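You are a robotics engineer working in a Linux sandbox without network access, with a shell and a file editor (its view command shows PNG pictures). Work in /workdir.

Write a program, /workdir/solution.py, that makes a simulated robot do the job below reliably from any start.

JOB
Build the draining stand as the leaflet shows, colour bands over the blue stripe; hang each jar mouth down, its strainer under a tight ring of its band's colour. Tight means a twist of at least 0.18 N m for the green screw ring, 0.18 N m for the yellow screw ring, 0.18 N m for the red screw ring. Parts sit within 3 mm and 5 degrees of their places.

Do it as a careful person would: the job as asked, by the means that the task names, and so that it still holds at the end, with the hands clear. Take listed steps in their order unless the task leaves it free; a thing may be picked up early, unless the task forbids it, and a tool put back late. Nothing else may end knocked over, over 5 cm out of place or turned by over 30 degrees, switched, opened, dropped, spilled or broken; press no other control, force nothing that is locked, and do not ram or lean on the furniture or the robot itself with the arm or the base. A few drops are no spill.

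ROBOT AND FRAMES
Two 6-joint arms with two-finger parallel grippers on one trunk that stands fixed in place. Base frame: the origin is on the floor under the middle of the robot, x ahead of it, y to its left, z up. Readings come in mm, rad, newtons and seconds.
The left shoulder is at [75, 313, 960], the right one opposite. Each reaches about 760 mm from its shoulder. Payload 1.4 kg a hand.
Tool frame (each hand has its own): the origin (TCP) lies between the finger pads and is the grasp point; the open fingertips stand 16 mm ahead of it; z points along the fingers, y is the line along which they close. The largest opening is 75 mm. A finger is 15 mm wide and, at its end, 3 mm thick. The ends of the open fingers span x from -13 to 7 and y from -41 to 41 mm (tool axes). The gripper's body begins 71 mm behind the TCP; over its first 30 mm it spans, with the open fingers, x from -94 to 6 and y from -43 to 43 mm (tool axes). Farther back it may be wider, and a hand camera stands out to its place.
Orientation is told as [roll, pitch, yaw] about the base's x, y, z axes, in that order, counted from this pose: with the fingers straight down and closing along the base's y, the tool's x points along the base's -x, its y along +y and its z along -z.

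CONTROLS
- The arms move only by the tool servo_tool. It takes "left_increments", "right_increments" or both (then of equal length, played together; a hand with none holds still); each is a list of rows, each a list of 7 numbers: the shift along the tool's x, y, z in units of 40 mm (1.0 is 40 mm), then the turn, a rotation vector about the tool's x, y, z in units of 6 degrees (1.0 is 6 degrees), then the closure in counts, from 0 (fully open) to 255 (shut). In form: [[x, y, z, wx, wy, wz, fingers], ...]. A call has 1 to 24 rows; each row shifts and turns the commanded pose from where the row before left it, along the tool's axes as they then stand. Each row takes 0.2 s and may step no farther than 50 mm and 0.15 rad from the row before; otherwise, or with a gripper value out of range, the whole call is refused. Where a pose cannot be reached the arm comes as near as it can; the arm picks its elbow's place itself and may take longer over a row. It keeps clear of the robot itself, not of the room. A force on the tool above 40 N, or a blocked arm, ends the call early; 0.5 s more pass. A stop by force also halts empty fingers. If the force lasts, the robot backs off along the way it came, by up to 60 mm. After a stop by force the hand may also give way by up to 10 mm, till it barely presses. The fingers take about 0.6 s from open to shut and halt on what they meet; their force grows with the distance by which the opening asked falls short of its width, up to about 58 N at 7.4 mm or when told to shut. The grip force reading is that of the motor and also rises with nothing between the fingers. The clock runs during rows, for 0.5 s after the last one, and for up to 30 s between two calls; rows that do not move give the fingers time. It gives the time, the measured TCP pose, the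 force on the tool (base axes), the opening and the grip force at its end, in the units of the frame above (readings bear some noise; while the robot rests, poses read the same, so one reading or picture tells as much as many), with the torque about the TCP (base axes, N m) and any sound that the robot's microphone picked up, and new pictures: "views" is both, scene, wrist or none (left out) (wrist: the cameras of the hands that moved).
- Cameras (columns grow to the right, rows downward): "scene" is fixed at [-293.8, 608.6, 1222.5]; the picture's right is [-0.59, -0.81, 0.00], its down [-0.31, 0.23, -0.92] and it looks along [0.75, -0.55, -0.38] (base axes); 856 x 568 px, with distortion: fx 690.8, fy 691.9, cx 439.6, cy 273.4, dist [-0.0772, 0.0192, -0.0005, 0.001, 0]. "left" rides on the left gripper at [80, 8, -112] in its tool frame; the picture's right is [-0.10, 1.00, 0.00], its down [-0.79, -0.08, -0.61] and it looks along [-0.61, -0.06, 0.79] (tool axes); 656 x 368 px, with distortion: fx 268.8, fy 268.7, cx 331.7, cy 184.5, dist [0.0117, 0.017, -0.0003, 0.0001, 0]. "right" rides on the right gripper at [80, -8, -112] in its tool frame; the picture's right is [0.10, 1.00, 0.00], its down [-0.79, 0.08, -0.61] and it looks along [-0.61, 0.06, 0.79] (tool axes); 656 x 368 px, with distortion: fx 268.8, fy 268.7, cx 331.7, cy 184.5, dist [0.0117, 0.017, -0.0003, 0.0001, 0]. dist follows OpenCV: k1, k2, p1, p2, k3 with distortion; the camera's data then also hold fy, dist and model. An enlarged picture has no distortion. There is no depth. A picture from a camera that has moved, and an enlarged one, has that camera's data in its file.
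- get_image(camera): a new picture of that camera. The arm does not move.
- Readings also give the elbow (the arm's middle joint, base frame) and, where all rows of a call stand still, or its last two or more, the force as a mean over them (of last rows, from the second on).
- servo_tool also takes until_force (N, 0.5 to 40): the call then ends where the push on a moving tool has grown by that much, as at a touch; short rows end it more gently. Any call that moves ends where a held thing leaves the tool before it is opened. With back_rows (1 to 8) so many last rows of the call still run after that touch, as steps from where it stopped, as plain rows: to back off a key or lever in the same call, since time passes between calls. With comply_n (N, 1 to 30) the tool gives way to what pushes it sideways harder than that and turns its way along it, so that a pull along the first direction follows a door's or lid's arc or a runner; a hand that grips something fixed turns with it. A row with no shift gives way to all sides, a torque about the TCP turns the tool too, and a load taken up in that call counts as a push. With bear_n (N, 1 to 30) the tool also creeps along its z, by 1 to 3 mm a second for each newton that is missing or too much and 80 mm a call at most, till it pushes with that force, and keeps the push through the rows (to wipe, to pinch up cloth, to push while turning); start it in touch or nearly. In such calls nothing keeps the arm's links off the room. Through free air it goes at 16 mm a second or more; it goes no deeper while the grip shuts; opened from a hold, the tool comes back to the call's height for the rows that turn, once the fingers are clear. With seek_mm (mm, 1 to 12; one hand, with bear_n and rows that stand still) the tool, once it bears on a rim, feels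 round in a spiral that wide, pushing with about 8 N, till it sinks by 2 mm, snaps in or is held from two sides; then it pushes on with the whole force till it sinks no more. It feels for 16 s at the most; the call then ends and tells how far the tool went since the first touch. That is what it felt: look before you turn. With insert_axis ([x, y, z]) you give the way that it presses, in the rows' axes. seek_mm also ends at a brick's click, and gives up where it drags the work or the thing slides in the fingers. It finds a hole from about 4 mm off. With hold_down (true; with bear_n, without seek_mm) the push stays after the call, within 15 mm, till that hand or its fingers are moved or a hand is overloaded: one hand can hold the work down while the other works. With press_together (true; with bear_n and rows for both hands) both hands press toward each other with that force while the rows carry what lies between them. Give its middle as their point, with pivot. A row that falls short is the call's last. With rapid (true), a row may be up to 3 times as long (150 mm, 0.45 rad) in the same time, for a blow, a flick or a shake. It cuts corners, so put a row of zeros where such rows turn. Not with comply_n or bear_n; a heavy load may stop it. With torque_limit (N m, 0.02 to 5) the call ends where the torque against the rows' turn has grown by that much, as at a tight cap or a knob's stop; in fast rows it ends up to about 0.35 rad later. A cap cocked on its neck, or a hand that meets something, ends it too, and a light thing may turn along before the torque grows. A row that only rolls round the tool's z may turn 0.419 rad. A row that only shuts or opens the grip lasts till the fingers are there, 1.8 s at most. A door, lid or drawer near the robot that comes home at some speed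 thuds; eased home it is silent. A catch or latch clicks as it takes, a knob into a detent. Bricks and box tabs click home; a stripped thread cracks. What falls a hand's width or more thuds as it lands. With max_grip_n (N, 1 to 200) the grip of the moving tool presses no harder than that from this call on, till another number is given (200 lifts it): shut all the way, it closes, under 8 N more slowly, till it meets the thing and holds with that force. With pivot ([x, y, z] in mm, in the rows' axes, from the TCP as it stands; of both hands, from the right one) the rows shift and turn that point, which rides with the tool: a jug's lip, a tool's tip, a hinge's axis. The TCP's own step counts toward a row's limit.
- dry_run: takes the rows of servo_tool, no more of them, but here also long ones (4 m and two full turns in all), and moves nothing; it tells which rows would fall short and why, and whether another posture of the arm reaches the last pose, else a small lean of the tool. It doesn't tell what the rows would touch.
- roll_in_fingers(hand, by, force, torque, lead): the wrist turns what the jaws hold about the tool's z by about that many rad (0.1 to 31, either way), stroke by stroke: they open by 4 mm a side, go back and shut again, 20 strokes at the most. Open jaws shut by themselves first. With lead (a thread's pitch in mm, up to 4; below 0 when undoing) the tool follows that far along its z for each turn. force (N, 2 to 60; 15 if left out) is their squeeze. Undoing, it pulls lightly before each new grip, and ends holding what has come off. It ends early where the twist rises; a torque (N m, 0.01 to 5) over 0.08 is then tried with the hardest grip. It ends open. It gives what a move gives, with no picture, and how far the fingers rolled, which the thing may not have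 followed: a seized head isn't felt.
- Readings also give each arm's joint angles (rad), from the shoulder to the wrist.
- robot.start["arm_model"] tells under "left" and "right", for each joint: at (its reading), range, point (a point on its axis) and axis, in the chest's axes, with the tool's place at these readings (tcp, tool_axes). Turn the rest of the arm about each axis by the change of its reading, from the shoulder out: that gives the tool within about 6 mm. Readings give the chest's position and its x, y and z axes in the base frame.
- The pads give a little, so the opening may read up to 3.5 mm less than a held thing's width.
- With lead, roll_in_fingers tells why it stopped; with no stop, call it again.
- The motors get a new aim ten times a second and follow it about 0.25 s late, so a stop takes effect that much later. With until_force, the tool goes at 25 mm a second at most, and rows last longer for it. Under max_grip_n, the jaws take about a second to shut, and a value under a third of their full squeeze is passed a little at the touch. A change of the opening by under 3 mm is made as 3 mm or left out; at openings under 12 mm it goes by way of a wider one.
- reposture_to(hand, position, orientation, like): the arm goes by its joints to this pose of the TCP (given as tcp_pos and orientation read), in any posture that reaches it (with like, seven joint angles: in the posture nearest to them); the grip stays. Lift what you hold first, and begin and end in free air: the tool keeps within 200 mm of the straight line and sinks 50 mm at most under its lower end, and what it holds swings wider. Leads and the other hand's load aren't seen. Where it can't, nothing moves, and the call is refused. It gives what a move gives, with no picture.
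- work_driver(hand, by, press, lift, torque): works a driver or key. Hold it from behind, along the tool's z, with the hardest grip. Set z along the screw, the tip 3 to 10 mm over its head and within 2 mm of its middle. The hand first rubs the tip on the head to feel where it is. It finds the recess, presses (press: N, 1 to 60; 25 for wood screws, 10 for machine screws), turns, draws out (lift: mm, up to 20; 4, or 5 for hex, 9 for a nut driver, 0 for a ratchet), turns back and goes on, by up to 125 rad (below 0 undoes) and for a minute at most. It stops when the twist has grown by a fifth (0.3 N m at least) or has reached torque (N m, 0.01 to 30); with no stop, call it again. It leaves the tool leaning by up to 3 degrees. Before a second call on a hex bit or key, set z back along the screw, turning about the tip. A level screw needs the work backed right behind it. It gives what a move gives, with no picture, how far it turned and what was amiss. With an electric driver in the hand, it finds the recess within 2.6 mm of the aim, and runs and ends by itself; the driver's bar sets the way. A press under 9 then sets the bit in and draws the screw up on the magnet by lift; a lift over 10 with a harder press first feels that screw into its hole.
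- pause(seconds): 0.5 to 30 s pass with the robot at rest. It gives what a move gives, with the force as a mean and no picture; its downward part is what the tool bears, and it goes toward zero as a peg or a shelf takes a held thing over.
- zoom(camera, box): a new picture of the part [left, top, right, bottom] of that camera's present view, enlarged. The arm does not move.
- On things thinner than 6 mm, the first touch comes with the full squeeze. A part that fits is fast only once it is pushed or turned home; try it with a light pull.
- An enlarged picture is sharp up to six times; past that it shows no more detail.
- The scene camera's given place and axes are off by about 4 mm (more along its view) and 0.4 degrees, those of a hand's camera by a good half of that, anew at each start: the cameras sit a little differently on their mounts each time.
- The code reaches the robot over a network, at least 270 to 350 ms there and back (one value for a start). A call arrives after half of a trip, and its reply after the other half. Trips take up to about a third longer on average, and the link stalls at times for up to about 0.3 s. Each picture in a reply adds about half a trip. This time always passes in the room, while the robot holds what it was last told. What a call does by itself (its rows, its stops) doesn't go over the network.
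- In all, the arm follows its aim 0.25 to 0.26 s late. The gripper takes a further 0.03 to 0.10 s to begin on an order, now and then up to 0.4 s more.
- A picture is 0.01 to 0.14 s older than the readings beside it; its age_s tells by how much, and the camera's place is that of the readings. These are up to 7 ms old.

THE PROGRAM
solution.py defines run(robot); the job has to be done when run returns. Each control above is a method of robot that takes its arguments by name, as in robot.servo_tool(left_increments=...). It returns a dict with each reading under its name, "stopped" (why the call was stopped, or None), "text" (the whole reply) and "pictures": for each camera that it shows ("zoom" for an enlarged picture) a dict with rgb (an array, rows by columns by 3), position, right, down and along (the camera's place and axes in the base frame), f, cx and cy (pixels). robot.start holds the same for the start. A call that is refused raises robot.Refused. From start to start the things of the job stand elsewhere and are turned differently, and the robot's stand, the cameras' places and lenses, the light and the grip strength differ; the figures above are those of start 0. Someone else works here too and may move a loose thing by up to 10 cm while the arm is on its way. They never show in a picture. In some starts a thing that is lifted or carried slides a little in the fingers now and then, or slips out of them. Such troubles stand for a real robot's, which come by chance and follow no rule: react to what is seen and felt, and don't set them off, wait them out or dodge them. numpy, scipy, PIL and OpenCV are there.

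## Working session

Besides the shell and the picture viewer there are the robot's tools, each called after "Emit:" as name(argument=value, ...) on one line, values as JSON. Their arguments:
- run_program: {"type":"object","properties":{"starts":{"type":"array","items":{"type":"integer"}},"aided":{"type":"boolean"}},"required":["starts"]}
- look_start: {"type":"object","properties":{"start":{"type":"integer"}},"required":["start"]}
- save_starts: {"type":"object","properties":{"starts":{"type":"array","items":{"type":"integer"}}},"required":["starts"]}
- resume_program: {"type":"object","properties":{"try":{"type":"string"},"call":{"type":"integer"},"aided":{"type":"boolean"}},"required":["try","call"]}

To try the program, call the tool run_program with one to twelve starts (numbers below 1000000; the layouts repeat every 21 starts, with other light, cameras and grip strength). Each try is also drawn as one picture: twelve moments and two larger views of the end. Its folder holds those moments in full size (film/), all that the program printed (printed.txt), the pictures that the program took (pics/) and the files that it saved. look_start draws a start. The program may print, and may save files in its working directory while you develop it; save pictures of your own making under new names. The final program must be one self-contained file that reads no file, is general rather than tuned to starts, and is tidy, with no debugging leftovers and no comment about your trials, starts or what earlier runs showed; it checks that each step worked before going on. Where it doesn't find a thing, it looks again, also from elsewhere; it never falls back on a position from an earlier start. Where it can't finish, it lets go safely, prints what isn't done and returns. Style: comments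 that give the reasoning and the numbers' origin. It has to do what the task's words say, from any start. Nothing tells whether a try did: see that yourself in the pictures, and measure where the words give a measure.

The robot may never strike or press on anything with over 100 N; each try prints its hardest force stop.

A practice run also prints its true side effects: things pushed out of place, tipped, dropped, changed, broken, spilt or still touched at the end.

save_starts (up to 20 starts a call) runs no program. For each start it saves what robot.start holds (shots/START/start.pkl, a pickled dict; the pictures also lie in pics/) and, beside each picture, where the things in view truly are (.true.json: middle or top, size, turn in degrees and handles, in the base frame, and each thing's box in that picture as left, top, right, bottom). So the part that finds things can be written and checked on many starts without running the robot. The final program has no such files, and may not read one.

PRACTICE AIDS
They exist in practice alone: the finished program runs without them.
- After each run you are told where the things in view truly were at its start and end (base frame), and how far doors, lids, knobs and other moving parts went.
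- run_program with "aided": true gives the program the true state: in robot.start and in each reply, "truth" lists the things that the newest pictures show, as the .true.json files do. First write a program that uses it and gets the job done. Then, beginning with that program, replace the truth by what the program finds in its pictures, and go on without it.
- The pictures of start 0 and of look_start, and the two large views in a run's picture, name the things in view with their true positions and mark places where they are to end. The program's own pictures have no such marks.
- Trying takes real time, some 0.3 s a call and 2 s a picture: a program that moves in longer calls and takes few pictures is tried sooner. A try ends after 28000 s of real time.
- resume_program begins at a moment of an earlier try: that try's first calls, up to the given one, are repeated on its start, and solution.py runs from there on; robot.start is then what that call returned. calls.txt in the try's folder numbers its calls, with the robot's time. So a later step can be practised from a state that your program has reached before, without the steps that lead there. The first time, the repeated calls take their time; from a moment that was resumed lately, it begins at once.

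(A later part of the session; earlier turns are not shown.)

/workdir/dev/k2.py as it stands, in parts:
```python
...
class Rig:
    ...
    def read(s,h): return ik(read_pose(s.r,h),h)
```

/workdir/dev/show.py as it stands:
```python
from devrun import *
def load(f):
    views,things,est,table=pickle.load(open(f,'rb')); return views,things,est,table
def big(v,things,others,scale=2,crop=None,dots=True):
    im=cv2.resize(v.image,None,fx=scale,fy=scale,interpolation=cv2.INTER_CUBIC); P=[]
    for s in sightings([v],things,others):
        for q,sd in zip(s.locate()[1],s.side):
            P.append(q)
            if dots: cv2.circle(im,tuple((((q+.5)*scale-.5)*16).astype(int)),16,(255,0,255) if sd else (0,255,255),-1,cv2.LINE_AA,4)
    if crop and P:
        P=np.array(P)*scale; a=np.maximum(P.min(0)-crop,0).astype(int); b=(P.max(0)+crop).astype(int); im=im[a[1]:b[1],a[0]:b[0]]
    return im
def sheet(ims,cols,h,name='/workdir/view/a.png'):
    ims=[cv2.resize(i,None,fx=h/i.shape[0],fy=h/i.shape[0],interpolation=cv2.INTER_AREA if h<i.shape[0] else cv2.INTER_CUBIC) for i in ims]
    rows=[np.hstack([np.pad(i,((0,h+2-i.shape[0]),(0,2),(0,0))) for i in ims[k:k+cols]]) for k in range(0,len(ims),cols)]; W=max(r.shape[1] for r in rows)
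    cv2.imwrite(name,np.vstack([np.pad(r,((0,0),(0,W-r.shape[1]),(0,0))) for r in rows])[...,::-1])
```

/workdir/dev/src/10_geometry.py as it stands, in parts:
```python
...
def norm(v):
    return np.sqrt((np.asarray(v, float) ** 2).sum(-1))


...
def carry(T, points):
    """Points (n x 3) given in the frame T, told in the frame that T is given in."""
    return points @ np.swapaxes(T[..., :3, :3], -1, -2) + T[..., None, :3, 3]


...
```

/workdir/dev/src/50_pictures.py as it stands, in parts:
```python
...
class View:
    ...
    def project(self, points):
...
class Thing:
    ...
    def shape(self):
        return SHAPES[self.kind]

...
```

```bash
cd /workdir/runs; grep -n -B32 -A3 -m1 "XX" 019_start2/say.txt | cut -c1-230
```

```text
82-[260 471s] recognise strainer [313.   6. 832.] merit 0.77 [-2.   0.1  2.4  0.5 -0.4 -0.7]
83-[263 474s] measure l:ring 52 92% (0.1 0.7 c1) l:jar 149 23% (0.5 0.6 c20) l:stra 63 25% (0.2 -0.2 c0) r:ring 66 14% (0.1 0.2 c0) r:jar 201 23% (0.1 2.0 c3) r:stra 82 12% (0.0 -0.1 c0)  wob [ 0.2  0.5 -0.  -0.  -0.1 -0. ] [-0.3 
84-[263 474s] off [  0.   -1.4 -66.   -0.3   0.4   0.5]
85-[267 478s] measure l:ring 78 97% (0.1 0.8 c0) l:jar 152 10% (0.1 -1.2 c7) l:stra 43 37% (0.2 0.4 c1) r:ring 68 9% (0.1 -0.5 c0) r:jar 204 20% (0.1 1.7 c6) r:stra 45 7% (0.3 0.4 c0)  wob [ 0.   0.7 -0.2  0.  -0.1 -0. ] [-0.1 -0.
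86-[267 478s] off [  0.3  -0.8 -22.5  -0.1  -0.3  -0.1]
87-[274 488s] short -0.43204480277006496
88-[281 495s] recognise ring [313.   6. 839.] merit 0.93 [-0.3  0.4  0.8 -0.2  0.  -0. ]
89-[284 498s] measure l:ring 91 93% (0.0 1.1 c0) r:ring 93 24% (0.0 0.1 c0)  wob [ 0.1  0.2  0.1  0.  -0.  -0. ] [-0.1 -0.2 -0.2 -0.   0.  -0. ]
90-[284 498s] placed [-0.1 -0.6 -0.8  0.1 -0.3  0. ]
91-[284 498s] >> start_thread jar ring
92-[290 514s] recognise ring [313.   7. 840.] merit 0.99 [ 0.2  0.  -2.   0.  -0.  -0. ]
93-[292 516s] measure r:ring 91 98% (0.0 -0.2 c0)  wob [ 0.  0. -0.  0.  0. -0.]
94-[303 538s] recognise ring [311.   7. 837.] merit 1.02 [-0.3 -0.1  0.2 -0.   0.   0.2]
95-[305 540s] measure r:ring 91 91% (0.0 -0.2 c0)  wob [ 0.1  0.  -0.1  0.   0.  -0. ]
96-[314 558s] recognise capped jar held merit 0.87 [ 1.1 -0.  -1.1  0.   0.2 -0.2]
97-[314 558s] >> hand_over right capped jar 
98-[314 558s] handover [ 17.62   7.15 115.25   9.61 -49.37 -75.86] 0.23479668230899314 [-0.7   0.25  0.67] [  2.65  -0.97 -29.85]
99-[321 575s] recognise capped jar held merit 0.53 [ 0.1  0.2 -0.1 -0.1  0.1  0.1]
100-[324 578s] measure r:capp 211 70% (0.0 -0.3 c0) l:capp 216 16% (0.0 -0.1 c0)  wob [-0.1 -0.  -0.2  0.  -0.   0. ] [ 0.1  0.   0.2 -0.1  0.   0. ]
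101-[329 584s] measure r:capp 211 73% (0.0 -0.1 c1) l:capp 214 25% (0.0 -0.1 c1)  wob [ 0.  -0.  -0.2  0.1 -0.  -0. ] [-0.   0.   0.2 -0.1  0.   0. ]
102-[354 616s] tight 169.99999999999994 [0.34 0.28]
103-[356 619s] tight 174.99999999999991 [0.56 0.47]
104-[356 619s] >> withdraw right
105-[360 625s] >> put capped jar 
106-[368 646s] recognise capped jar held merit 0.47 [ 0.9  0.2 -2.2  0.2 -0.8 -0.1]
107-[368 646s] recognise bar [440. 146. 811.] merit 0.77 [ 0.1  0.1 -0.3 -0.  -0.2  0. ]
108-[371 648s] measure l:capp 159 52% (0.1 -0.5 c1) r:capp 52 52% (0.7 -0.4 c9) r:bar 172 67% (0.0 0.1 c1)  wob [-0.  -0.3 -0.1 -0.1 -0.  -0. ] [-0.   0.2 -0.1  0.1  0.1  0. ]
109-[371 648s] off [   2.4    0.6 -106.5   -1.8    0.3    0.3]
110-[376 654s] measure l:capp 182 41% (0.9 1.3 c39) r:capp 150 16% (0.2 -0.0 c3) r:bar 106 67% (0.0 -0.0 c0)  wob [-0.3  0.  -0.2 -0.   0.1 -0. ] [ 0.2 -0.  -0.1 -0.  -0.  -0. ]
111-[376 654s] off [  0.6  -0.6 -33.7  -0.3   0.1   0.1]
112-[391 674s] short 0.08310163925887082
113-[398 681s] recognise capped jar [440.  72. 848.] merit 0.37 [ 1.3 -0.2 -0.3  0.8 -0.3 -0.3]
114:[398 681s] XX put Lost("the capped jar isn't where it was")
115-[398 681s] >> recover the capped jar isn't where it was
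116-[402 689s] >> find_again dish
117-[402 689s] >> hunt dish white 
```

View /workdir/runs/019_start2/film.png

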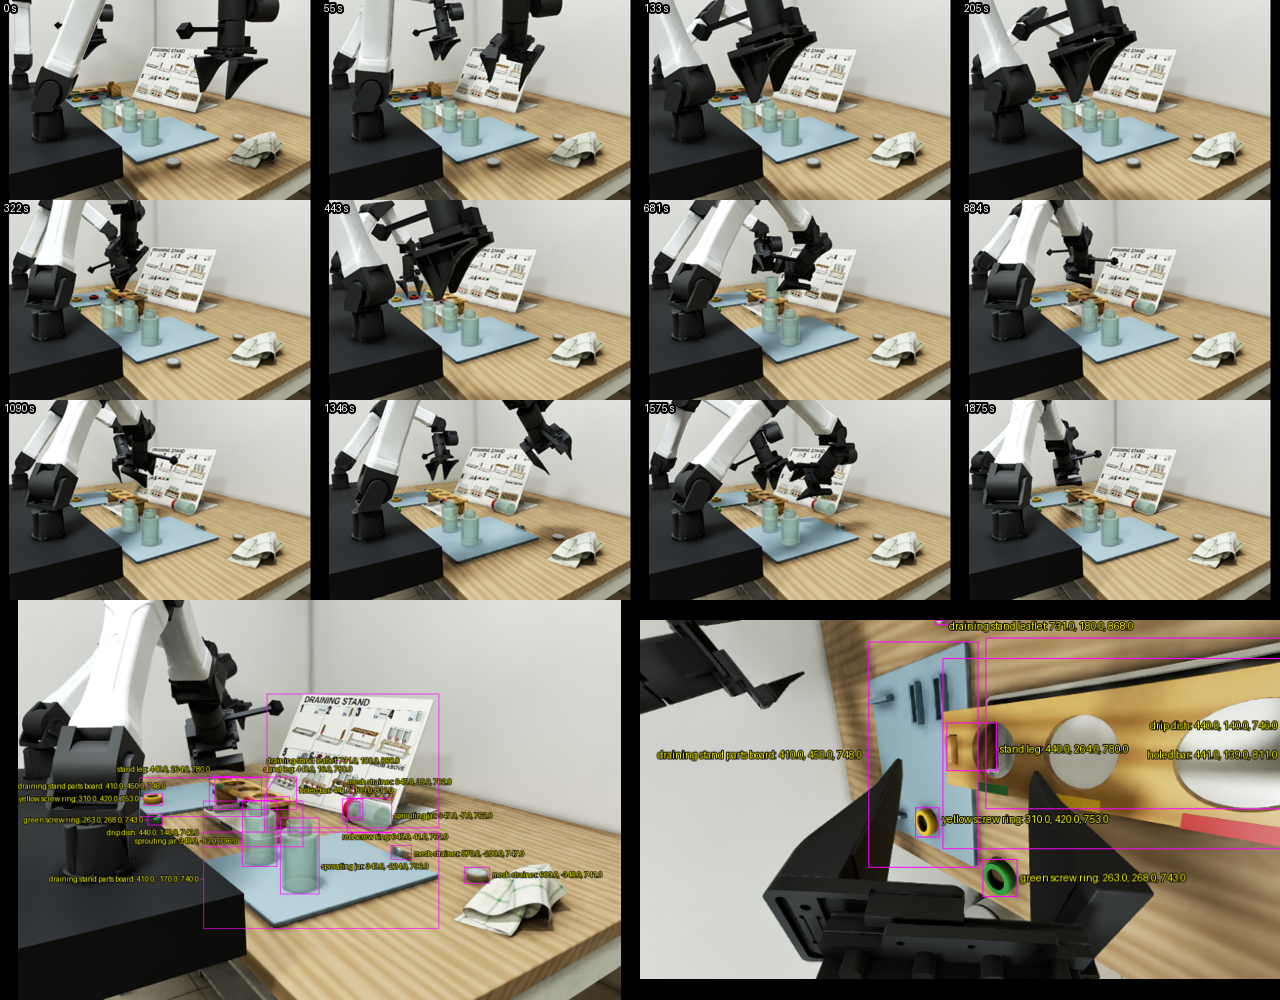

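```bash
cd /workdir/runs; for s in 1 2 3 4 5 7; do ls -l --time-style=+%H:%M 019_start$s/state_*.pkl 019_start$s/say.txt | awk '{printf "%s %s | ", $6, $7}' | sed 's/019_start.\///g'; echo; done; tail -1 019_start7/say.txt; grep -c . 019_start7/say.txt; ls 019_start7/pics | wc -l; du -sh 019_start7
```

```text
14:17 say.txt | 13:32 state_0020_clear_site.pkl | 13:39 state_0179_hang_jar.pkl | 13:50 state_0435_hang_jar.pkl | 14:02 state_0705_hang_jar.pkl | 14:13 state_0965_inspect.pkl | 14:17 state_1041_inspect.pkl | 
14:12 say.txt | 13:33 state_0026_clear_site.pkl | 13:39 state_0185_hang_jar.pkl | 13:49 state_0407_hang_jar.pkl | 13:56 state_0559_hang_jar.pkl | 14:02 state_0704_hang_jar.pkl | 14:07 state_0832_hang_jar.pkl | 14:12 state_0958_inspect.pkl | 
14:23 say.txt | 13:33 state_0032_clear_site.pkl | 13:46 state_0387_hang_jar.pkl | 13:55 state_0605_hang_jar.pkl | 14:07 state_0867_hang_jar.pkl | 14:16 state_1078_hang_jar.pkl | 14:20 state_1198_hang_jar.pkl | 14:22 state_1244_hang_jar.pkl | 14:22 state_1247_hang_jar.pkl | 14:22 state_1250_hang_jar.pkl | 14:22 state_1253_hang_jar.pkl | 14:22 state_1256_hang_jar.pkl | 14:23 state_1259_inspect.pkl | 
14:41 say.txt | 13:32 state_0020_clear_site.pkl | 13:39 state_0178_hang_jar.pkl | 13:52 state_0428_hang_jar.pkl | 13:54 state_0468_hang_jar.pkl | 14:00 state_0600_hang_jar.pkl | 14:11 state_0831_hang_jar.pkl | 14:18 state_0977_hang_jar.pkl | 14:25 state_1171_hang_jar.pkl | 14:32 state_1347_hang_jar.pkl | 14:36 state_1430_hang_jar.pkl | 14:41 state_1550_inspect.pkl | 
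16:24 say.txt | 13:32 state_0020_clear_site.pkl | 13:39 state_0199_hang_jar.pkl | 13:53 state_0503_hang_jar.pkl | 13:55 state_0548_hang_jar.pkl | 13:59 state_0656_hang_jar.pkl | 14:04 state_0823_hang_jar.pkl | 14:13 state_0949_hang_jar.pkl | 14:13 state_0960_hang_jar.pkl | 14:17 state_1075_hang_jar.pkl | 14:20 state_1208_hang_jar.pkl | 14:21 state_1231_hang_jar.pkl | 14:22 state_1255_hang_jar.pkl | 14:24 state_1278_hang_jar.pkl | 14:24 state_1304_hang_jar.pkl | 14:25 state_1327_hang_jar.pkl | 14:26 state_1349_hang_jar.pkl | 14:29 state_1467_hang_jar.pkl | 14:32 state_1592_hang_jar.pkl | 14:36 state_1719_hang_jar.pkl | 14:40 state_1843_hang_jar.pkl | 14:43 state_1958_hang_jar.pkl | 14:46 state_2079_hang_jar.pkl | 14:47 state_2121_inspect.pkl | 14:48 state_2127_hang_jar.pkl | 14:52 state_2236_hang_jar.pkl | 14:57 state_2392_hang_jar.pkl | 15:01 state_2519_hang_jar.pkl | 15:05 state_2652_hang_jar.pkl | 15:10 state_2785_hang_jar.pkl | 15:14 state_2917_hang_jar.pkl | 15:19 state_3057_hang_jar.pkl | 15:23 state_3189_hang_jar.pkl | 15:27 state_3309_hang_jar.pkl | 15:31 state_3438_hang_jar.pkl | 15:36 state_3566_hang_jar.pkl | 15:41 state_3696_hang_jar.pkl | 15:45 state_3817_hang_jar.pkl | 15:49 state_3940_hang_jar.pkl | 15:53 state_4057_hang_jar.pkl | 15:57 state_4164_hang_jar.pkl | 16:00 state_4269_hang_jar.pkl | 16:05 state_4391_hang_jar.pkl | 16:10 state_4509_hang_jar.pkl | 16:14 state_4625_hang_jar.pkl | 
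14:24 say.txt | 13:33 state_0026_clear_site.pkl | 13:39 state_0183_hang_jar.pkl | 13:53 state_0512_hang_jar.pkl | 13:57 state_0646_hang_jar.pkl | 14:00 state_0698_hang_jar.pkl | 14:11 state_0954_hang_jar.pkl | 14:24 state_1234_inspect.pkl | 14:24 state_1241_hang_jar.pkl | 
[1244 2034s] END [] cpu 153
360
560
623M	019_start7
```

```bash
cd /workdir/runs; for s in 1 3 4 5 7; do echo "== $s"; grep -E "XX|recognise capped jar \[|placed|short|tight|!!" 019_start$s/say.txt | cut -c1-150 | head -42; done
```

```text
== 1
[59 145s] short -0.4700035922137431
[69 155s] placed [ 0.  -1.8  1.8  0.  -0.1 -0.3]
[118 226s] short 1.1536376545161602
[128 236s] placed [-0.9 -0.3 -0.7 -0.  -0.  -0.2]
[169 298s] short -0.6167029558861259
[179 308s] placed [-0.6  0.4 -0.1  0.   0.2 -0.2]
[217 376s] short 2.671228411328457
[227 385s] placed [-0.1  0.1 -0.1  0.  -0.1  0. ]
[263 443s] short -0.31033406168353395
[271 452s] placed [-0.8 -1.1 -0.  -0.   0.  -0. ]
[315 526s] short -0.8477895794228516
[325 535s] placed [ 0.2 -0.6  0.1  0.2 -0.1 -0. ]
[390 647s] tight 134.99999999999997 [0.4  0.36]
[425 698s] short 0.9865932718611248
[432 705s] recognise capped jar [397. -39. 847.] merit 0.40 [ 1.7  0.3 -0.3  0.9 -0.5 -0.7]
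[435 708s] placed [-1.6  0.1  0.6 -0.4  0.   1.2]
[467 764s] short -1.8690978886284029
[475 773s] placed [ 0.5  0.3  0.   0.  -0.   0. ]
[522 847s] short 4.085907921385683
[532 857s] placed [-0.6 -0.5 -0.2 -0.  -0.1  0. ]
[570 925s] short -0.7616332128225167
[580 934s] placed [-0.7 -0.9  1.1  0.4 -0.1 -0.3]
[646 1046s] tight 179.99999999999991 [0.27 0.2 ]
[660 1064s] tight 189.99999999999991 [0.59 0.46]
[695 1119s] short 0.7049355638919224
[702 1126s] recognise capped jar [398.  35. 848.] merit 0.41 [ 1.9  0.1 -1.3  0.8 -1.   1. ]
[705 1128s] placed [-2.1 -0.5  0.8 -0.8  0.8 -1. ]
[742 1193s] short -1.3105567198787185
[750 1202s] placed [-0.2 -0.3  0.   0.  -0.   0. ]
[794 1262s] short 3.44435103651972
[804 1272s] placed [ 0.1 -1.  -0.9 -0.1 -0.3  0.8]
[846 1338s] short 0.08611487039240728
[856 1348s] placed [-0.2 -1.1 -0.1  0.3 -0.3 -0. ]
[921 1458s] tight 144.99999999999997 [0.42 0.35]
[955 1511s] short 0.8585580206541863
[962 1518s] recognise capped jar [398. 110. 848.] merit 0.39 [ 2.3  1.3 -1.   0.1 -0.1  0.3]
[965 1520s] placed [-2.5 -1.4  0.4 -0.3 -0.3 -0. ]
[972 1535s] recognise capped jar [398. -39. 847.] merit 0.39 [ 0.8 -0.2  1.3 -0.9  0.2 -0.2]
[972 1535s] recognise capped jar [400.  36. 847.] merit 0.39 [-0.3 -0.7  0.8 -1.4  0.6 -0.1]
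[972 1535s] recognise capped jar [401. 111. 847.] merit 0.37 [ 1.5 -1.  -1.  -0.7 -0.9 -0.1]
[972 1535s] XX inspect Lost("the capped jar isn't where it was")
[1041 1667s] XX inspect ValueError('need at least one array to concatenate')
== 3
[72 183s] short 0.16065643806075514
[82 192s] placed [-0.9 -1.6  1.5  0.  -0.   0. ]
[121 253s] short 15.933263369637302
[139 272s] short 16.298932820030586
[160 295s] short 16.286734610322128
[176 313s] short 15.527932906366686
[194 332s] short 14.950937938184666
[212 352s] short 16.718938032672668
[214 354s] XX put Mishap("the leg doesn't go in")
[241 392s] short 17.31433558689696
[262 415s] short 16.276796651684435
[279 433s] short 16.7457340748432
[300 456s] short 16.422329085743286
[325 484s] short 0.6005162356309484
[335 494s] placed [-0.7  0.4 -0.3  1.4  0.2  0.4]
[377 558s] short -0.6560785825176936
[387 568s] placed [ 0.1  0.7 -0.4 -0.1 -0.2 -0.2]
[431 639s] short 0.09497947983163613
[441 649s] placed [-0.1 -0.4  0.1  0.  -0.1 -0. ]
[478 709s] short -0.2292646674828802
[488 719s] placed [-0.4  0.8 -0.4  0.  -0.  -0. ]
[560 838s] tight 149.99999999999994 [0.48 0.37]
[595 890s] short 0.8247876953284958
[602 897s] recognise capped jar [503. -37. 848.] merit 0.40 [ 1.9  0.7 -1.6  0.6 -0.4 -0.7]
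[605 900s] placed [-2.1 -0.6  1.5 -0.7  0.6  0.9]
[644 971s] short -1.226323107448593
[652 980s] placed [-1.4  0.1  0.  -0.   0.  -0.4]
[695 1049s] short 3.1844943422992174
[705 1059s] placed [ 0.6 -0.3 -1.2 -0.  -0.3 -0. ]
[742 1118s] short -0.17068847762732275
[752 1128s] placed [-1.1  0.9 -0.1  0.1 -0.   0. ]
[815 1236s] tight 139.99999999999997 [0.21 0.17]
[817 1239s] tight 144.99999999999997 [0.41 0.29]
[852 1297s] short 0.9219506662866479
[859 1304s] recognise capped jar [502.  38. 847.] merit 0.36 [ 0.3 -0.  -0.1  0.6  0.1  0.1]
[859 1304s] XX put Lost("the capped jar isn't where it was")
[864 1315s] XX hunt Mishap('the left hand has met something')
[1075 1750s] XX hang_jar Missing('no leg can be found')
[1134 1884s] XX pick Lost("the leg isn't where it was")
[1204 2020s] XX pick Lost("the leg isn't where it was")
[1244 2096s] XX draw_in Mishap('the leg is out of reach')
[1247 2102s] XX draw_in Mishap('the leg is out of reach')
== 4
[58 146s] short -0.329407698211412
[68 156s] placed [-0.2 -0.7 -0.  -0.   0.1 -0.1]
[112 227s] short -0.0019025855193604002
[122 237s] placed [-0.6 -0.7 -0.2  0.   0.   0.2]
[168 311s] short -0.37291107232010745
[178 321s] placed [ 0.3 -1.  -0.6 -0.  -0.   0.1]
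[216 386s] short 4.066952102926734
[226 396s] placed [ 0.5 -0.1 -0.5  0.8 -0.1 -0. ]
[269 468s] short -1.0624308654430479
[279 477s] placed [-0.8 -0.5 -0.2 -0.  -0.  -0. ]
[342 587s] tight 154.99999999999994 [0.35 0.25]
[344 590s] tight 159.99999999999994 [0.52 0.46]
[382 648s] short 0.405631217258815
[389 655s] recognise capped jar [394.  70. 848.] merit 0.35 [ 1.7  0.7 -1.   0.1  0.3  1. ]
[389 655s] XX put Lost("the capped jar isn't where it was")
[412 698s] recognise capped jar [394.  70. 848.] merit 0.30 [ 0.2  1.3  0.3  0.4 -0.4 -0.1]
[425 730s] XX hunt Mishap('the left hand has met something')
[453 783s] XX put Lost("the jar isn't where it was")
[492 857s] short 1.9480359694185836
[502 868s] placed [ 0.3 -0.3 -0.2  0.2  0.1 -0. ]
[597 1082s] XX cap_jar Missing('no red ring can be found')
[656 1175s] short -1.3248678017141629
[666 1185s] placed [-1.4 -0.4  0.2  0.  -0.1  0.1]
[738 1307s] tight 164.99999999999994 [0.42 0.36]
[772 1360s] short 1.3994032861858159
[779 1367s] recognise capped jar [406. 143. 847.] merit 0.33 [-0.4  0.7  1.   0.3 -0.4  1.1]
[779 1367s] XX put Lost("the capped jar isn't where it was")
[801 1406s] recognise capped jar [404. 136. 847.] merit 0.37 [ 2.5  5.7  1.   0.4  0.3 -2.1]
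[837 1497s] recognise capped jar [489. 137. 763.] merit 0.81 [-1.   1.1  0.   0.   0.  -0.2]
[868 1543s] short -2.560544444288439
[874 1550s] recognise capped jar [ 365. -150.  773.] merit 0.81 [ 0.7 -4.   0.  -0.  -0.  -0.3]
[876 1552s] placed [-0.8  4.  -0.   0.   0.   0.3]
[880 1559s] recognise capped jar [ 366. -154.  773.] merit 0.56 [-0.6  0.8 -0.3  0.   0.   0.3]
[917 1612s] short 2.987769955481326
[924 1619s] recognise capped jar [408. 142. 846.] merit 0.32 [ 0.5  0.3  0.7 -0.5  0.3 -0.1]
[924 1619s] XX put Lost("the capped jar isn't where it was")
[946 1657s] recognise capped jar [403. 138. 846.] merit 0.26 [ 3.3  2.9  1.6 -0.7 -0.  -0.5]
[1021 1799s] short -0.34283879521649396
[1029 1808s] placed [ 1.6 -2.   0.  -0.   0.  -0.1]
[1071 1876s] short 2.487250438493902
[1081 1886s] placed [ 0.3  0.7 -0.4 -0.2 -0.  -0. ]
[1168 2074s] XX cap_jar Missing('no yellow ring can be found')
== 5
[55 139s] short 15.391703231218116
[78 162s] short -0.35390249105819294
[88 172s] placed [-1.4 -1.6  1.7 -0.  -0.  -0.3]
[130 232s] short 0.5487908660290941
[140 242s] placed [ 0.3 -0.9 -0.3  0.   0.  -0.3]
[189 314s] short 3.6335058290825373
[199 323s] placed [-0.4  1.  -0.8 -0.1 -0.3  0.1]
[234 380s] short 3.122837260472238
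[244 389s] placed [ 0.1  0.9 -0.1  0.2 -0.2 -0. ]
[288 459s] short -0.15757549904139978
[298 469s] placed [-0.1  0.7 -0.8 -0.1 -0.2 -0.2]
[367 579s] tight 159.99999999999994 [0.38 0.31]
[401 629s] short 0.9655405981681042
[408 636s] recognise capped jar [414.  19. 848.] merit 0.36 [ 1.7  0.7  0.1  0.  -0.7  0.2]
[408 636s] XX put Lost("the capped jar isn't where it was")
[449 716s] recognise capped jar [412.  24. 848.] merit 0.23 [ 1.4  2.2 -1.9 -4.3 -5.6  0.5]
[508 843s] recognise capped jar [588.  99. 763.] merit 0.36 [-9.1 -4.7 -0.9  0.  -0.  -0.6]
[508 843s] XX pick Lost("the capped jar isn't where it was")
[555 941s] recognise capped jar [580. 102. 758.] merit 0.37 [-0.4 -1.2  0.4 -0.1 -0.1 -0.4]
[555 941s] XX pick Lost("the capped jar isn't where it was")
[692 1216s] short -0.1758685792152619
[700 1225s] placed [-1.4  3.4  0.   0.  -0.   0.4]
[749 1296s] short 6.586735129366616
[767 1314s] short 7.986915365873983
[790 1338s] short 6.058827889859117
[810 1357s] short 1.749013074524214
[820 1367s] placed [-2.6 -6.8  0.6  0.1 -0.7 -0.3]
[820 1367s] XX cap_jar Mishap("the strainer doesn't sit in its place")
[853 1428s] XX put Lost("the jar isn't where it was")
[957 1667s] XX put Mishap('the right hand has met something')
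[981 1698s] short 12.164879792169927
[998 1716s] short 12.52057755080375
[1015 1736s] short 12.507616761174631
[1032 1754s] short 13.001490675057426
[1048 1772s] short 13.062324378466883
[1069 1795s] short 13.182792167285697
[1071 1798s] XX put Mishap("the strainer doesn't go in")
[1097 1831s] short 16.064435202747404
[1118 1855s] short 16.594067181175433
[1139 1879s] short 16.310581968100337
[1160 1903s] short 16.793038646623472
[1181 1927s] short 16.877197783936026
== 7
[67 171s] short 0.5726482549785032
[77 181s] placed [-0.1 -0.1 -0.1  0.  -0.1  0.2]
[118 244s] short 1.3705453482210714
[128 254s] placed [-0.4  0.  -0.4 -0.1 -0.2 -0.4]
[173 325s] short -1.0772408705795442
[183 335s] placed [ 0.1 -1.3  0.2 -0.1  0.1 -0.2]
[223 404s] short -1.4380732938060419
[231 413s] placed [ 0.   0.3  0.   0.  -0.   0. ]
[277 486s] short 2.015798459926259
[287 496s] placed [ 0.6 -0.7 -0.4 -0.2 -0.2 -0. ]
[325 566s] short 8.451315903928958
[344 588s] short 8.644523124465536
[363 608s] short 8.719301666484853
[381 628s] short 0.6897721016771357
[391 638s] placed [ 1.2  0.3 -0.3  0.2 -0.2 -0.2]
[465 758s] tight 169.99999999999994 [0.34 0.21]
[467 761s] tight 174.99999999999991 [0.48 0.4 ]
[502 815s] short 0.48255588384017756
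[509 822s] recognise capped jar [492.  -1. 847.] merit 0.44 [ 2.2 -0.1 -1.4  0.5 -0.3  0.1]
[512 825s] placed [-3.   0.6  1.6 -0.5  0.4  1. ]
[553 895s] short -0.7599648693101244
[561 904s] placed [-0.9  1.6 -0.   0.   0.   0.2]
[596 962s] short -0.7670920130508421
[604 972s] placed [-1.9  1.2  0.   0.  -0.   0. ]
[628 1021s] XX pick Lost("the strainer isn't where it was")
[652 1075s] XX pick Lost("the strainer isn't where it was")
[746 1263s] short 11.05332430443707
[763 1282s] short 5.420956776196817
[773 1291s] placed [ 0.3 -2.  -0.8  0.1 -0.   0.2]
[818 1365s] short -0.3019992959277715
[828 1375s] placed [ 0.4  0.1 -0.4  0.2 -0.3 -0. ]
[906 1501s] tight 179.99999999999991 [0.43 0.43]
[944 1559s] short 1.3424156523118427
[951 1566s] recognise capped jar [494.  74. 847.] merit 0.39 [ 0.6  0.6 -0.2  1.4 -0.3 -0. ]
[954 1569s] placed [-1.7 -0.6  0.4 -1.2  0.6  0. ]
[990 1631s] short 0.4842216870200673
[998 1640s] placed [-3.7  2.2 -0.   0.  -0.   0.4]
[1036 1706s] short 2.1629038877009634
[1046 1716s] placed [-0.2  0.4 -0.2 -0.   0.  -0. ]
[1090 1790s] short 0.7243287185664258
[1100 1799s] placed [-0.7  3.1 -1.3  0.6 -0.1  0.6]
[1189 1940s] tight 194.99999999999991 [0.49 0.42]
```

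```bash
cd /workdir/runs/019_start3; awk '/^\[(8[2-9]|9[0-9]|1[0-3][0-9]) /' say.txt | cut -c1-250; ls m01[01]* r01[01]*; grep -E "^(11[0-9]|12[0-3]) " trace.txt | cut -c1-200
```

```text
[82 192s] measure l:leg 78 51% (0.0 -1.4 c1) r:leg 80 0% (0.2 -1.0 c1)  wob [-0.7 -0.1 -0.5 -0.   0.   0. ] [ 0.7  0.1 -0.3 -0.  -0.  -0.1]
[82 192s] placed [-0.9 -1.6  1.5  0.  -0.   0. ]
[82 192s] >> put leg 
[82 192s] >> pick left leg leg
[82 192s] pick left leg 10 0.4764994604548022 42.00505084640433
[88 207s] recognise leg [553. 354. 785.] merit 1.02 [-1.8  0.4  0.   0.   0.  -0.9]
[90 209s] measure l:leg 57 91% (0.3 -1.1 c0)  wob [-0.  -0.  -0.1  0.  -0.  -0. ]
[97 220s] recognise leg held merit 0.91 [-1.1 -0.4  1.2  0.5 -0.1 -0.2]
[102 231s] recognise leg held merit 0.81 [ 1.  -0.7 -1.9  0.8 -0.2  1.5]
[102 231s] recognise dish [500.  38. 735.] merit 0.88 [-0.8 -0.1  0.  -0.   0.   0.1]
[105 233s] measure l:leg 35 100% (0.8 1.0 c6) l:dish 59 0% (1.0 -1.0 c15) r:leg 25 0% (0.8 0.6 c4) r:dish 168 35% (0.1 -1.4 c9)  wob [-0.2 -0.2 -0.2 -0.1  0.1 -0. ] [ 0.1  0.3 -0.5  0.  -0.1  0. ]
[105 233s] off [  3.3  -1.1 -67.2  -0.5   1.8   1.7]
[110 238s] measure l:leg 52 98% (0.5 1.1 c3) l:dish 103 14% (1.6 -2.0 c10) r:leg 60 23% (0.2 1.6 c8) r:dish 148 28% (0.6 -1.6 c5)  wob [-0.  -0.9  0.1  0.  -0.  -0. ] [0.1 0.7 0.  0.1 0.  0. ]
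[110 238s] off [ -1.3   0.6 -32.5  -0.2  -1.9  -0.2]
[121 253s] short 15.933263369637302
[126 257s] measure l:leg 32 94% (0.8 0.6 c2) l:dish 120 15% (0.8 -0.6 c15) r:leg 64 30% (0.1 1.5 c2) r:dish 125 26% (0.5 -2.3 c10)  wob [ 0.  -0.7  0.   0.  -0.1 -0. ] [-0.   0.7 -0.3  0.   0.   0. ]
[126 257s] off [  1.3  -0.4 -18.8  -0.7   0.3   0.3]
[132 263s] measure l:leg 28 100% (0.3 0.2 c0) l:dish 115 3% (0.8 -0.9 c2) r:leg 60 48% (0.1 2.6 c2) r:dish 130 30% (0.5 -2.3 c8)  wob [-0.1 -0.6 -0.2 -0.1  0.1  0. ] [ 0.1  0.7 -0.3  0.   0.   0. ]
[132 263s] off [  0.4  -0.6 -29.4  -0.4  -0.3   0.1]
[139 272s] short 16.298932820030586
m0105.pkl
m0105l.jpg
m0105r.jpg
m0110.pkl
m0110l.jpg
m0110r.jpg
r0102dis.pkl
r0102disl.jpg
r0102disr.jpg
r0102leg.pkl
r0102legl.jpg
r0102legr.jpg
111 241s servo_tool l rows 2 sum [ 7.2  0.9  4.5  0.4 -2.   0.2] grip 255 -> p [502.8, -92.8, 825.9] w 9.4 f [3.3, -3.8, 1.3] t [0.03, 0.01, -0.02] 
112 242s servo_tool l rows 2 sum [ 1.2 -0.  -1.7  0.1  0.   0.2] grip 255 -> p [500.8, -91.6, 825.6] w 9.4 f [1.6, -1.5, 0.7] t [0.0, -0.02, -0.03] 
113 243s servo_tool l rows 2 sum [ 1.5 -0.9  0.6 -0.1  0.1  0.1] grip 255 -> p [500.5, -91.8, 825.4] w 9.4 f [0.9, -1.0, 0.1] t [0.02, 0.03, 0.01] 
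114 245s servo_tool l rows 2 sum [ 1.1 -0.6  0.6 -0.   0.1  0. ] grip 255 -> p [500.4, -91.9, 825.3] w 9.4 f [1.5, -1.9, 0.5] t [0.05, -0.01, 0.03] 
115 246s servo_tool l rows 2 sum [ 0.6 -0.4  0.3  0.   0.1  0. ] grip 255 -> p [499.6, -92.6, 824.9] w 9.4 f [-3.8, 5.4, 0.0] t [-0.01, -0.03, -0.03] 
116 247s servo_tool l rows 2 sum [-0.2  0.5  0.8 -0.   0.1 -0.1] grip 255 -> p [499.9, -93.0, 826.4] w 9.4 f [-0.4, 1.7, -0.3] t [0.0, -0.02, 0.02] 
117 248s servo_tool l rows 1 sum [ 2.3  0.   3.3  0.1  0.  -0.1] grip 255 -> p [500.3, -92.8, 825.1] w 9.4 f [3.0, -5.0, -0.2] t [0.09, 0.01, 0.03] 
118 249s servo_tool l rows 1 sum [ 2.6 -0.2  3.  -0.  -0.1  0. ] grip 255 -> p [500.3, -94.6, 822.7] w 9.4 f [3.9, -4.5, 0.9] t [0.0, 0.12, 0.01] 
119 251s servo_tool l rows 2 sum [ 2.4  1.2  3.3 -0.2 -0.1 -0. ] grip 255 -> p [501.3, -93.4, 821.7] w 9.4 f [-1.5, 2.2, 4.2] t [0.04, 0.03, -0.04] 
120 252s servo_tool l rows 1 sum [ 3.   0.3  2.6 -0.1 -0.1  0. ] grip 255 -> p [500.4, -93.9, 821.5] w 9.4 f [-0.8, 0.9, 3.1] t [0.07, 0.11, -0.13] 
121 253s servo_tool l rows 2 sum [ 2.3  1.1  3.3 -0.   0.2 -0.1] grip 255 -> p [501.3, -93.1, 821.0] w 9.4 f [-3.1, 3.8, 3.7] t [0.03, 0.04, -0.08] 
122 254s servo_tool l rows 2 sum [-11.1  -0.7 -11.7   0.4  -0.6   0.3] grip 255 -> p [501.1, -93.1, 822.2] w 9.4 f [0.8, -1.3, 1.2] t [0.04, 0.04, -0.01] 
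123 255s servo_tool l rows 1 sum [-6.9  0.  -7.2 -0.   0.   0. ] grip 255 -> p [500.2, -92.1, 825.0] w 9.4 f [1.7, -2.1, -0.3] t [-0.02, -0.03, 0.02] 
```

```bash
cd /workdir/dev; cat > v.py <<'E'
import sys,cv2,numpy as np
from show import sheet
d=sys.argv[1]; ims=[cv2.imread('/workdir/runs/%s/%s.jpg'%(d,n))[...,::-1] for n in sys.argv[2:]]
sheet(ims,2,368)
E
python v.py 019_start3 m0110l m0110r m0132l m0132r r0102disl r0102disr
```

```text
(no output)
```

View /workdir/view/a.png

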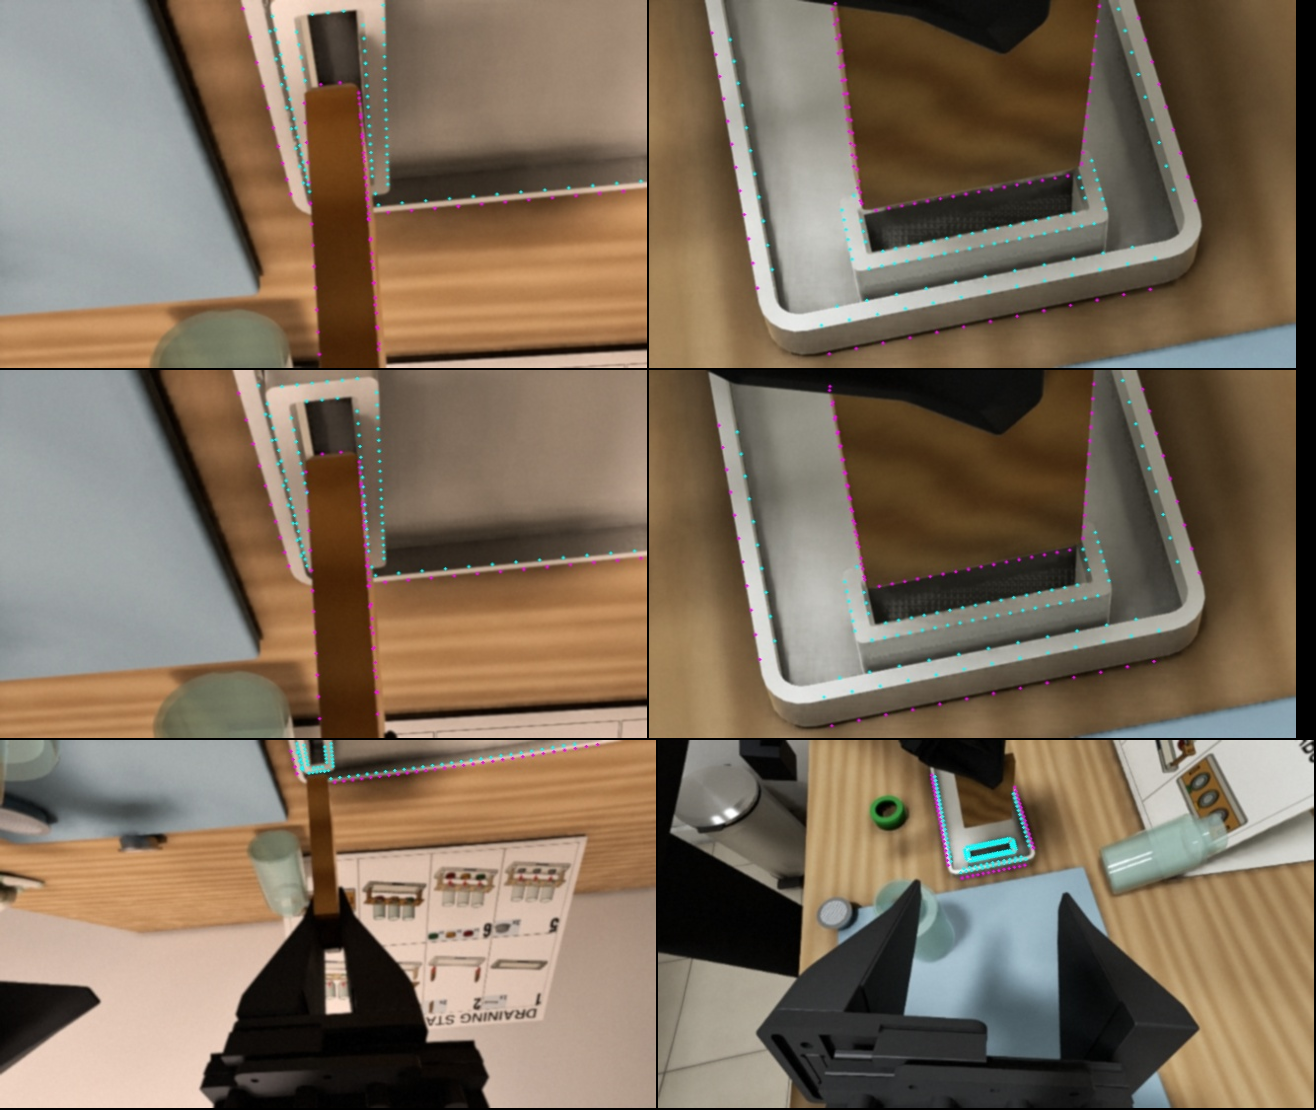

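```bash
cd /workdir/runs/019_start3; ls pics | sed -n 60,75p; python - <<'E'
import json,glob
f=sorted(glob.glob('pics/*true*'))[:1]; print(f)
f=sorted(glob.glob('/workdir/start0/pics/*.json'));print(f)
g=sorted(glob.glob('/workdir/shots/3/pics/*true*'))
if g: print(open(g[0]).read()[:700])
E
grep -n "seek_mm\|bear_n" -r /workdir/runs/*/calls.txt | head -5; sed -n 110,112p calls.txt | cut -c1-300
```

```text
075_zoom.png
079_zoom.json
079_zoom.png
080_zoom.json
080_zoom.png
098_left.json
098_left.png
099_right.json
099_right.png
1002_right.json
1002_right.png
1005_left.json
1005_left.png
1008_zoom.json
1008_zoom.png
1011_zoom.json
[]
['/workdir/start0/pics/000_left.json', '/workdir/start0/pics/000_right.json', '/workdir/start0/pics/000_scene.json']
{"time_s": 0.0, "things": [{"name": "drip dish", "centre": [497.0, 35.0, 746.0], "size": [282.0, 108.0, 23.0], "yaw": -89.0, "tilt": 0, "foot_top_z": [735.0, 758.0], "box": [197, 155, 374, 219]}, {"name": "holed bar", "centre": [458.0, 458.0, 765.0], "size": [276.0, 74.0, 8.0], "yaw": 1.0, "tilt": 0, "foot_top_z": [761.0, 769.0], "box": [521, 37, 676, 233]}, {"name": "stand leg", "centre": [550.0, 350.0, 785.0], "size": [10.0, 50.0, 81.0], "yaw": -89.0, "tilt": 0, "foot_top_z": [745.0, 826.0], "box": [477, 196, 503, 223]}, {"name": "stand leg", "centre": [551.0, 290.0, 785.0], "size": [10.0, 50.0, 81.0], "yaw": -89.0, "tilt": 0, "foot_top_z": [745.0, 826.0]}, {"name": "sprouting jar", "centr
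110 239.4 s zoom
111 240.8 s servo_tool
112 242.1 s servo_tool
```

```bash
cd /workdir/dev; cat > t1.py <<'E'
from show import *
ims=[]
for n in ('m0132','m0170'):
    import glob
    f=sorted(glob.glob('/workdir/runs/019_start3/m0*.pkl'))
    f=[x for x in f if x.split('/')[-1]>=n][0]
    views,things,est,table=load(f); print(f)
    for v in views:
        im=big(v,things,est.things,3)
        c=(v.project(carry(things[1].pose,np.array([[124.,0,23],[-124,0,23]]))))*3
        c=min(c,key=lambda p:norm(p-np.array(im.shape[1::-1])/2)).astype(int)
        x0=int(np.clip(c[0]-450,0,im.shape[1]-900)); y0=int(np.clip(c[1]-330,0,im.shape[0]-600))
        ims.append(im[y0:y0+600,x0:x0+900])
sheet(ims,2,430)
E
python t1.py
```

```text
/workdir/runs/019_start3/m0132.pkl
/workdir/runs/019_start3/m0170.pkl
```

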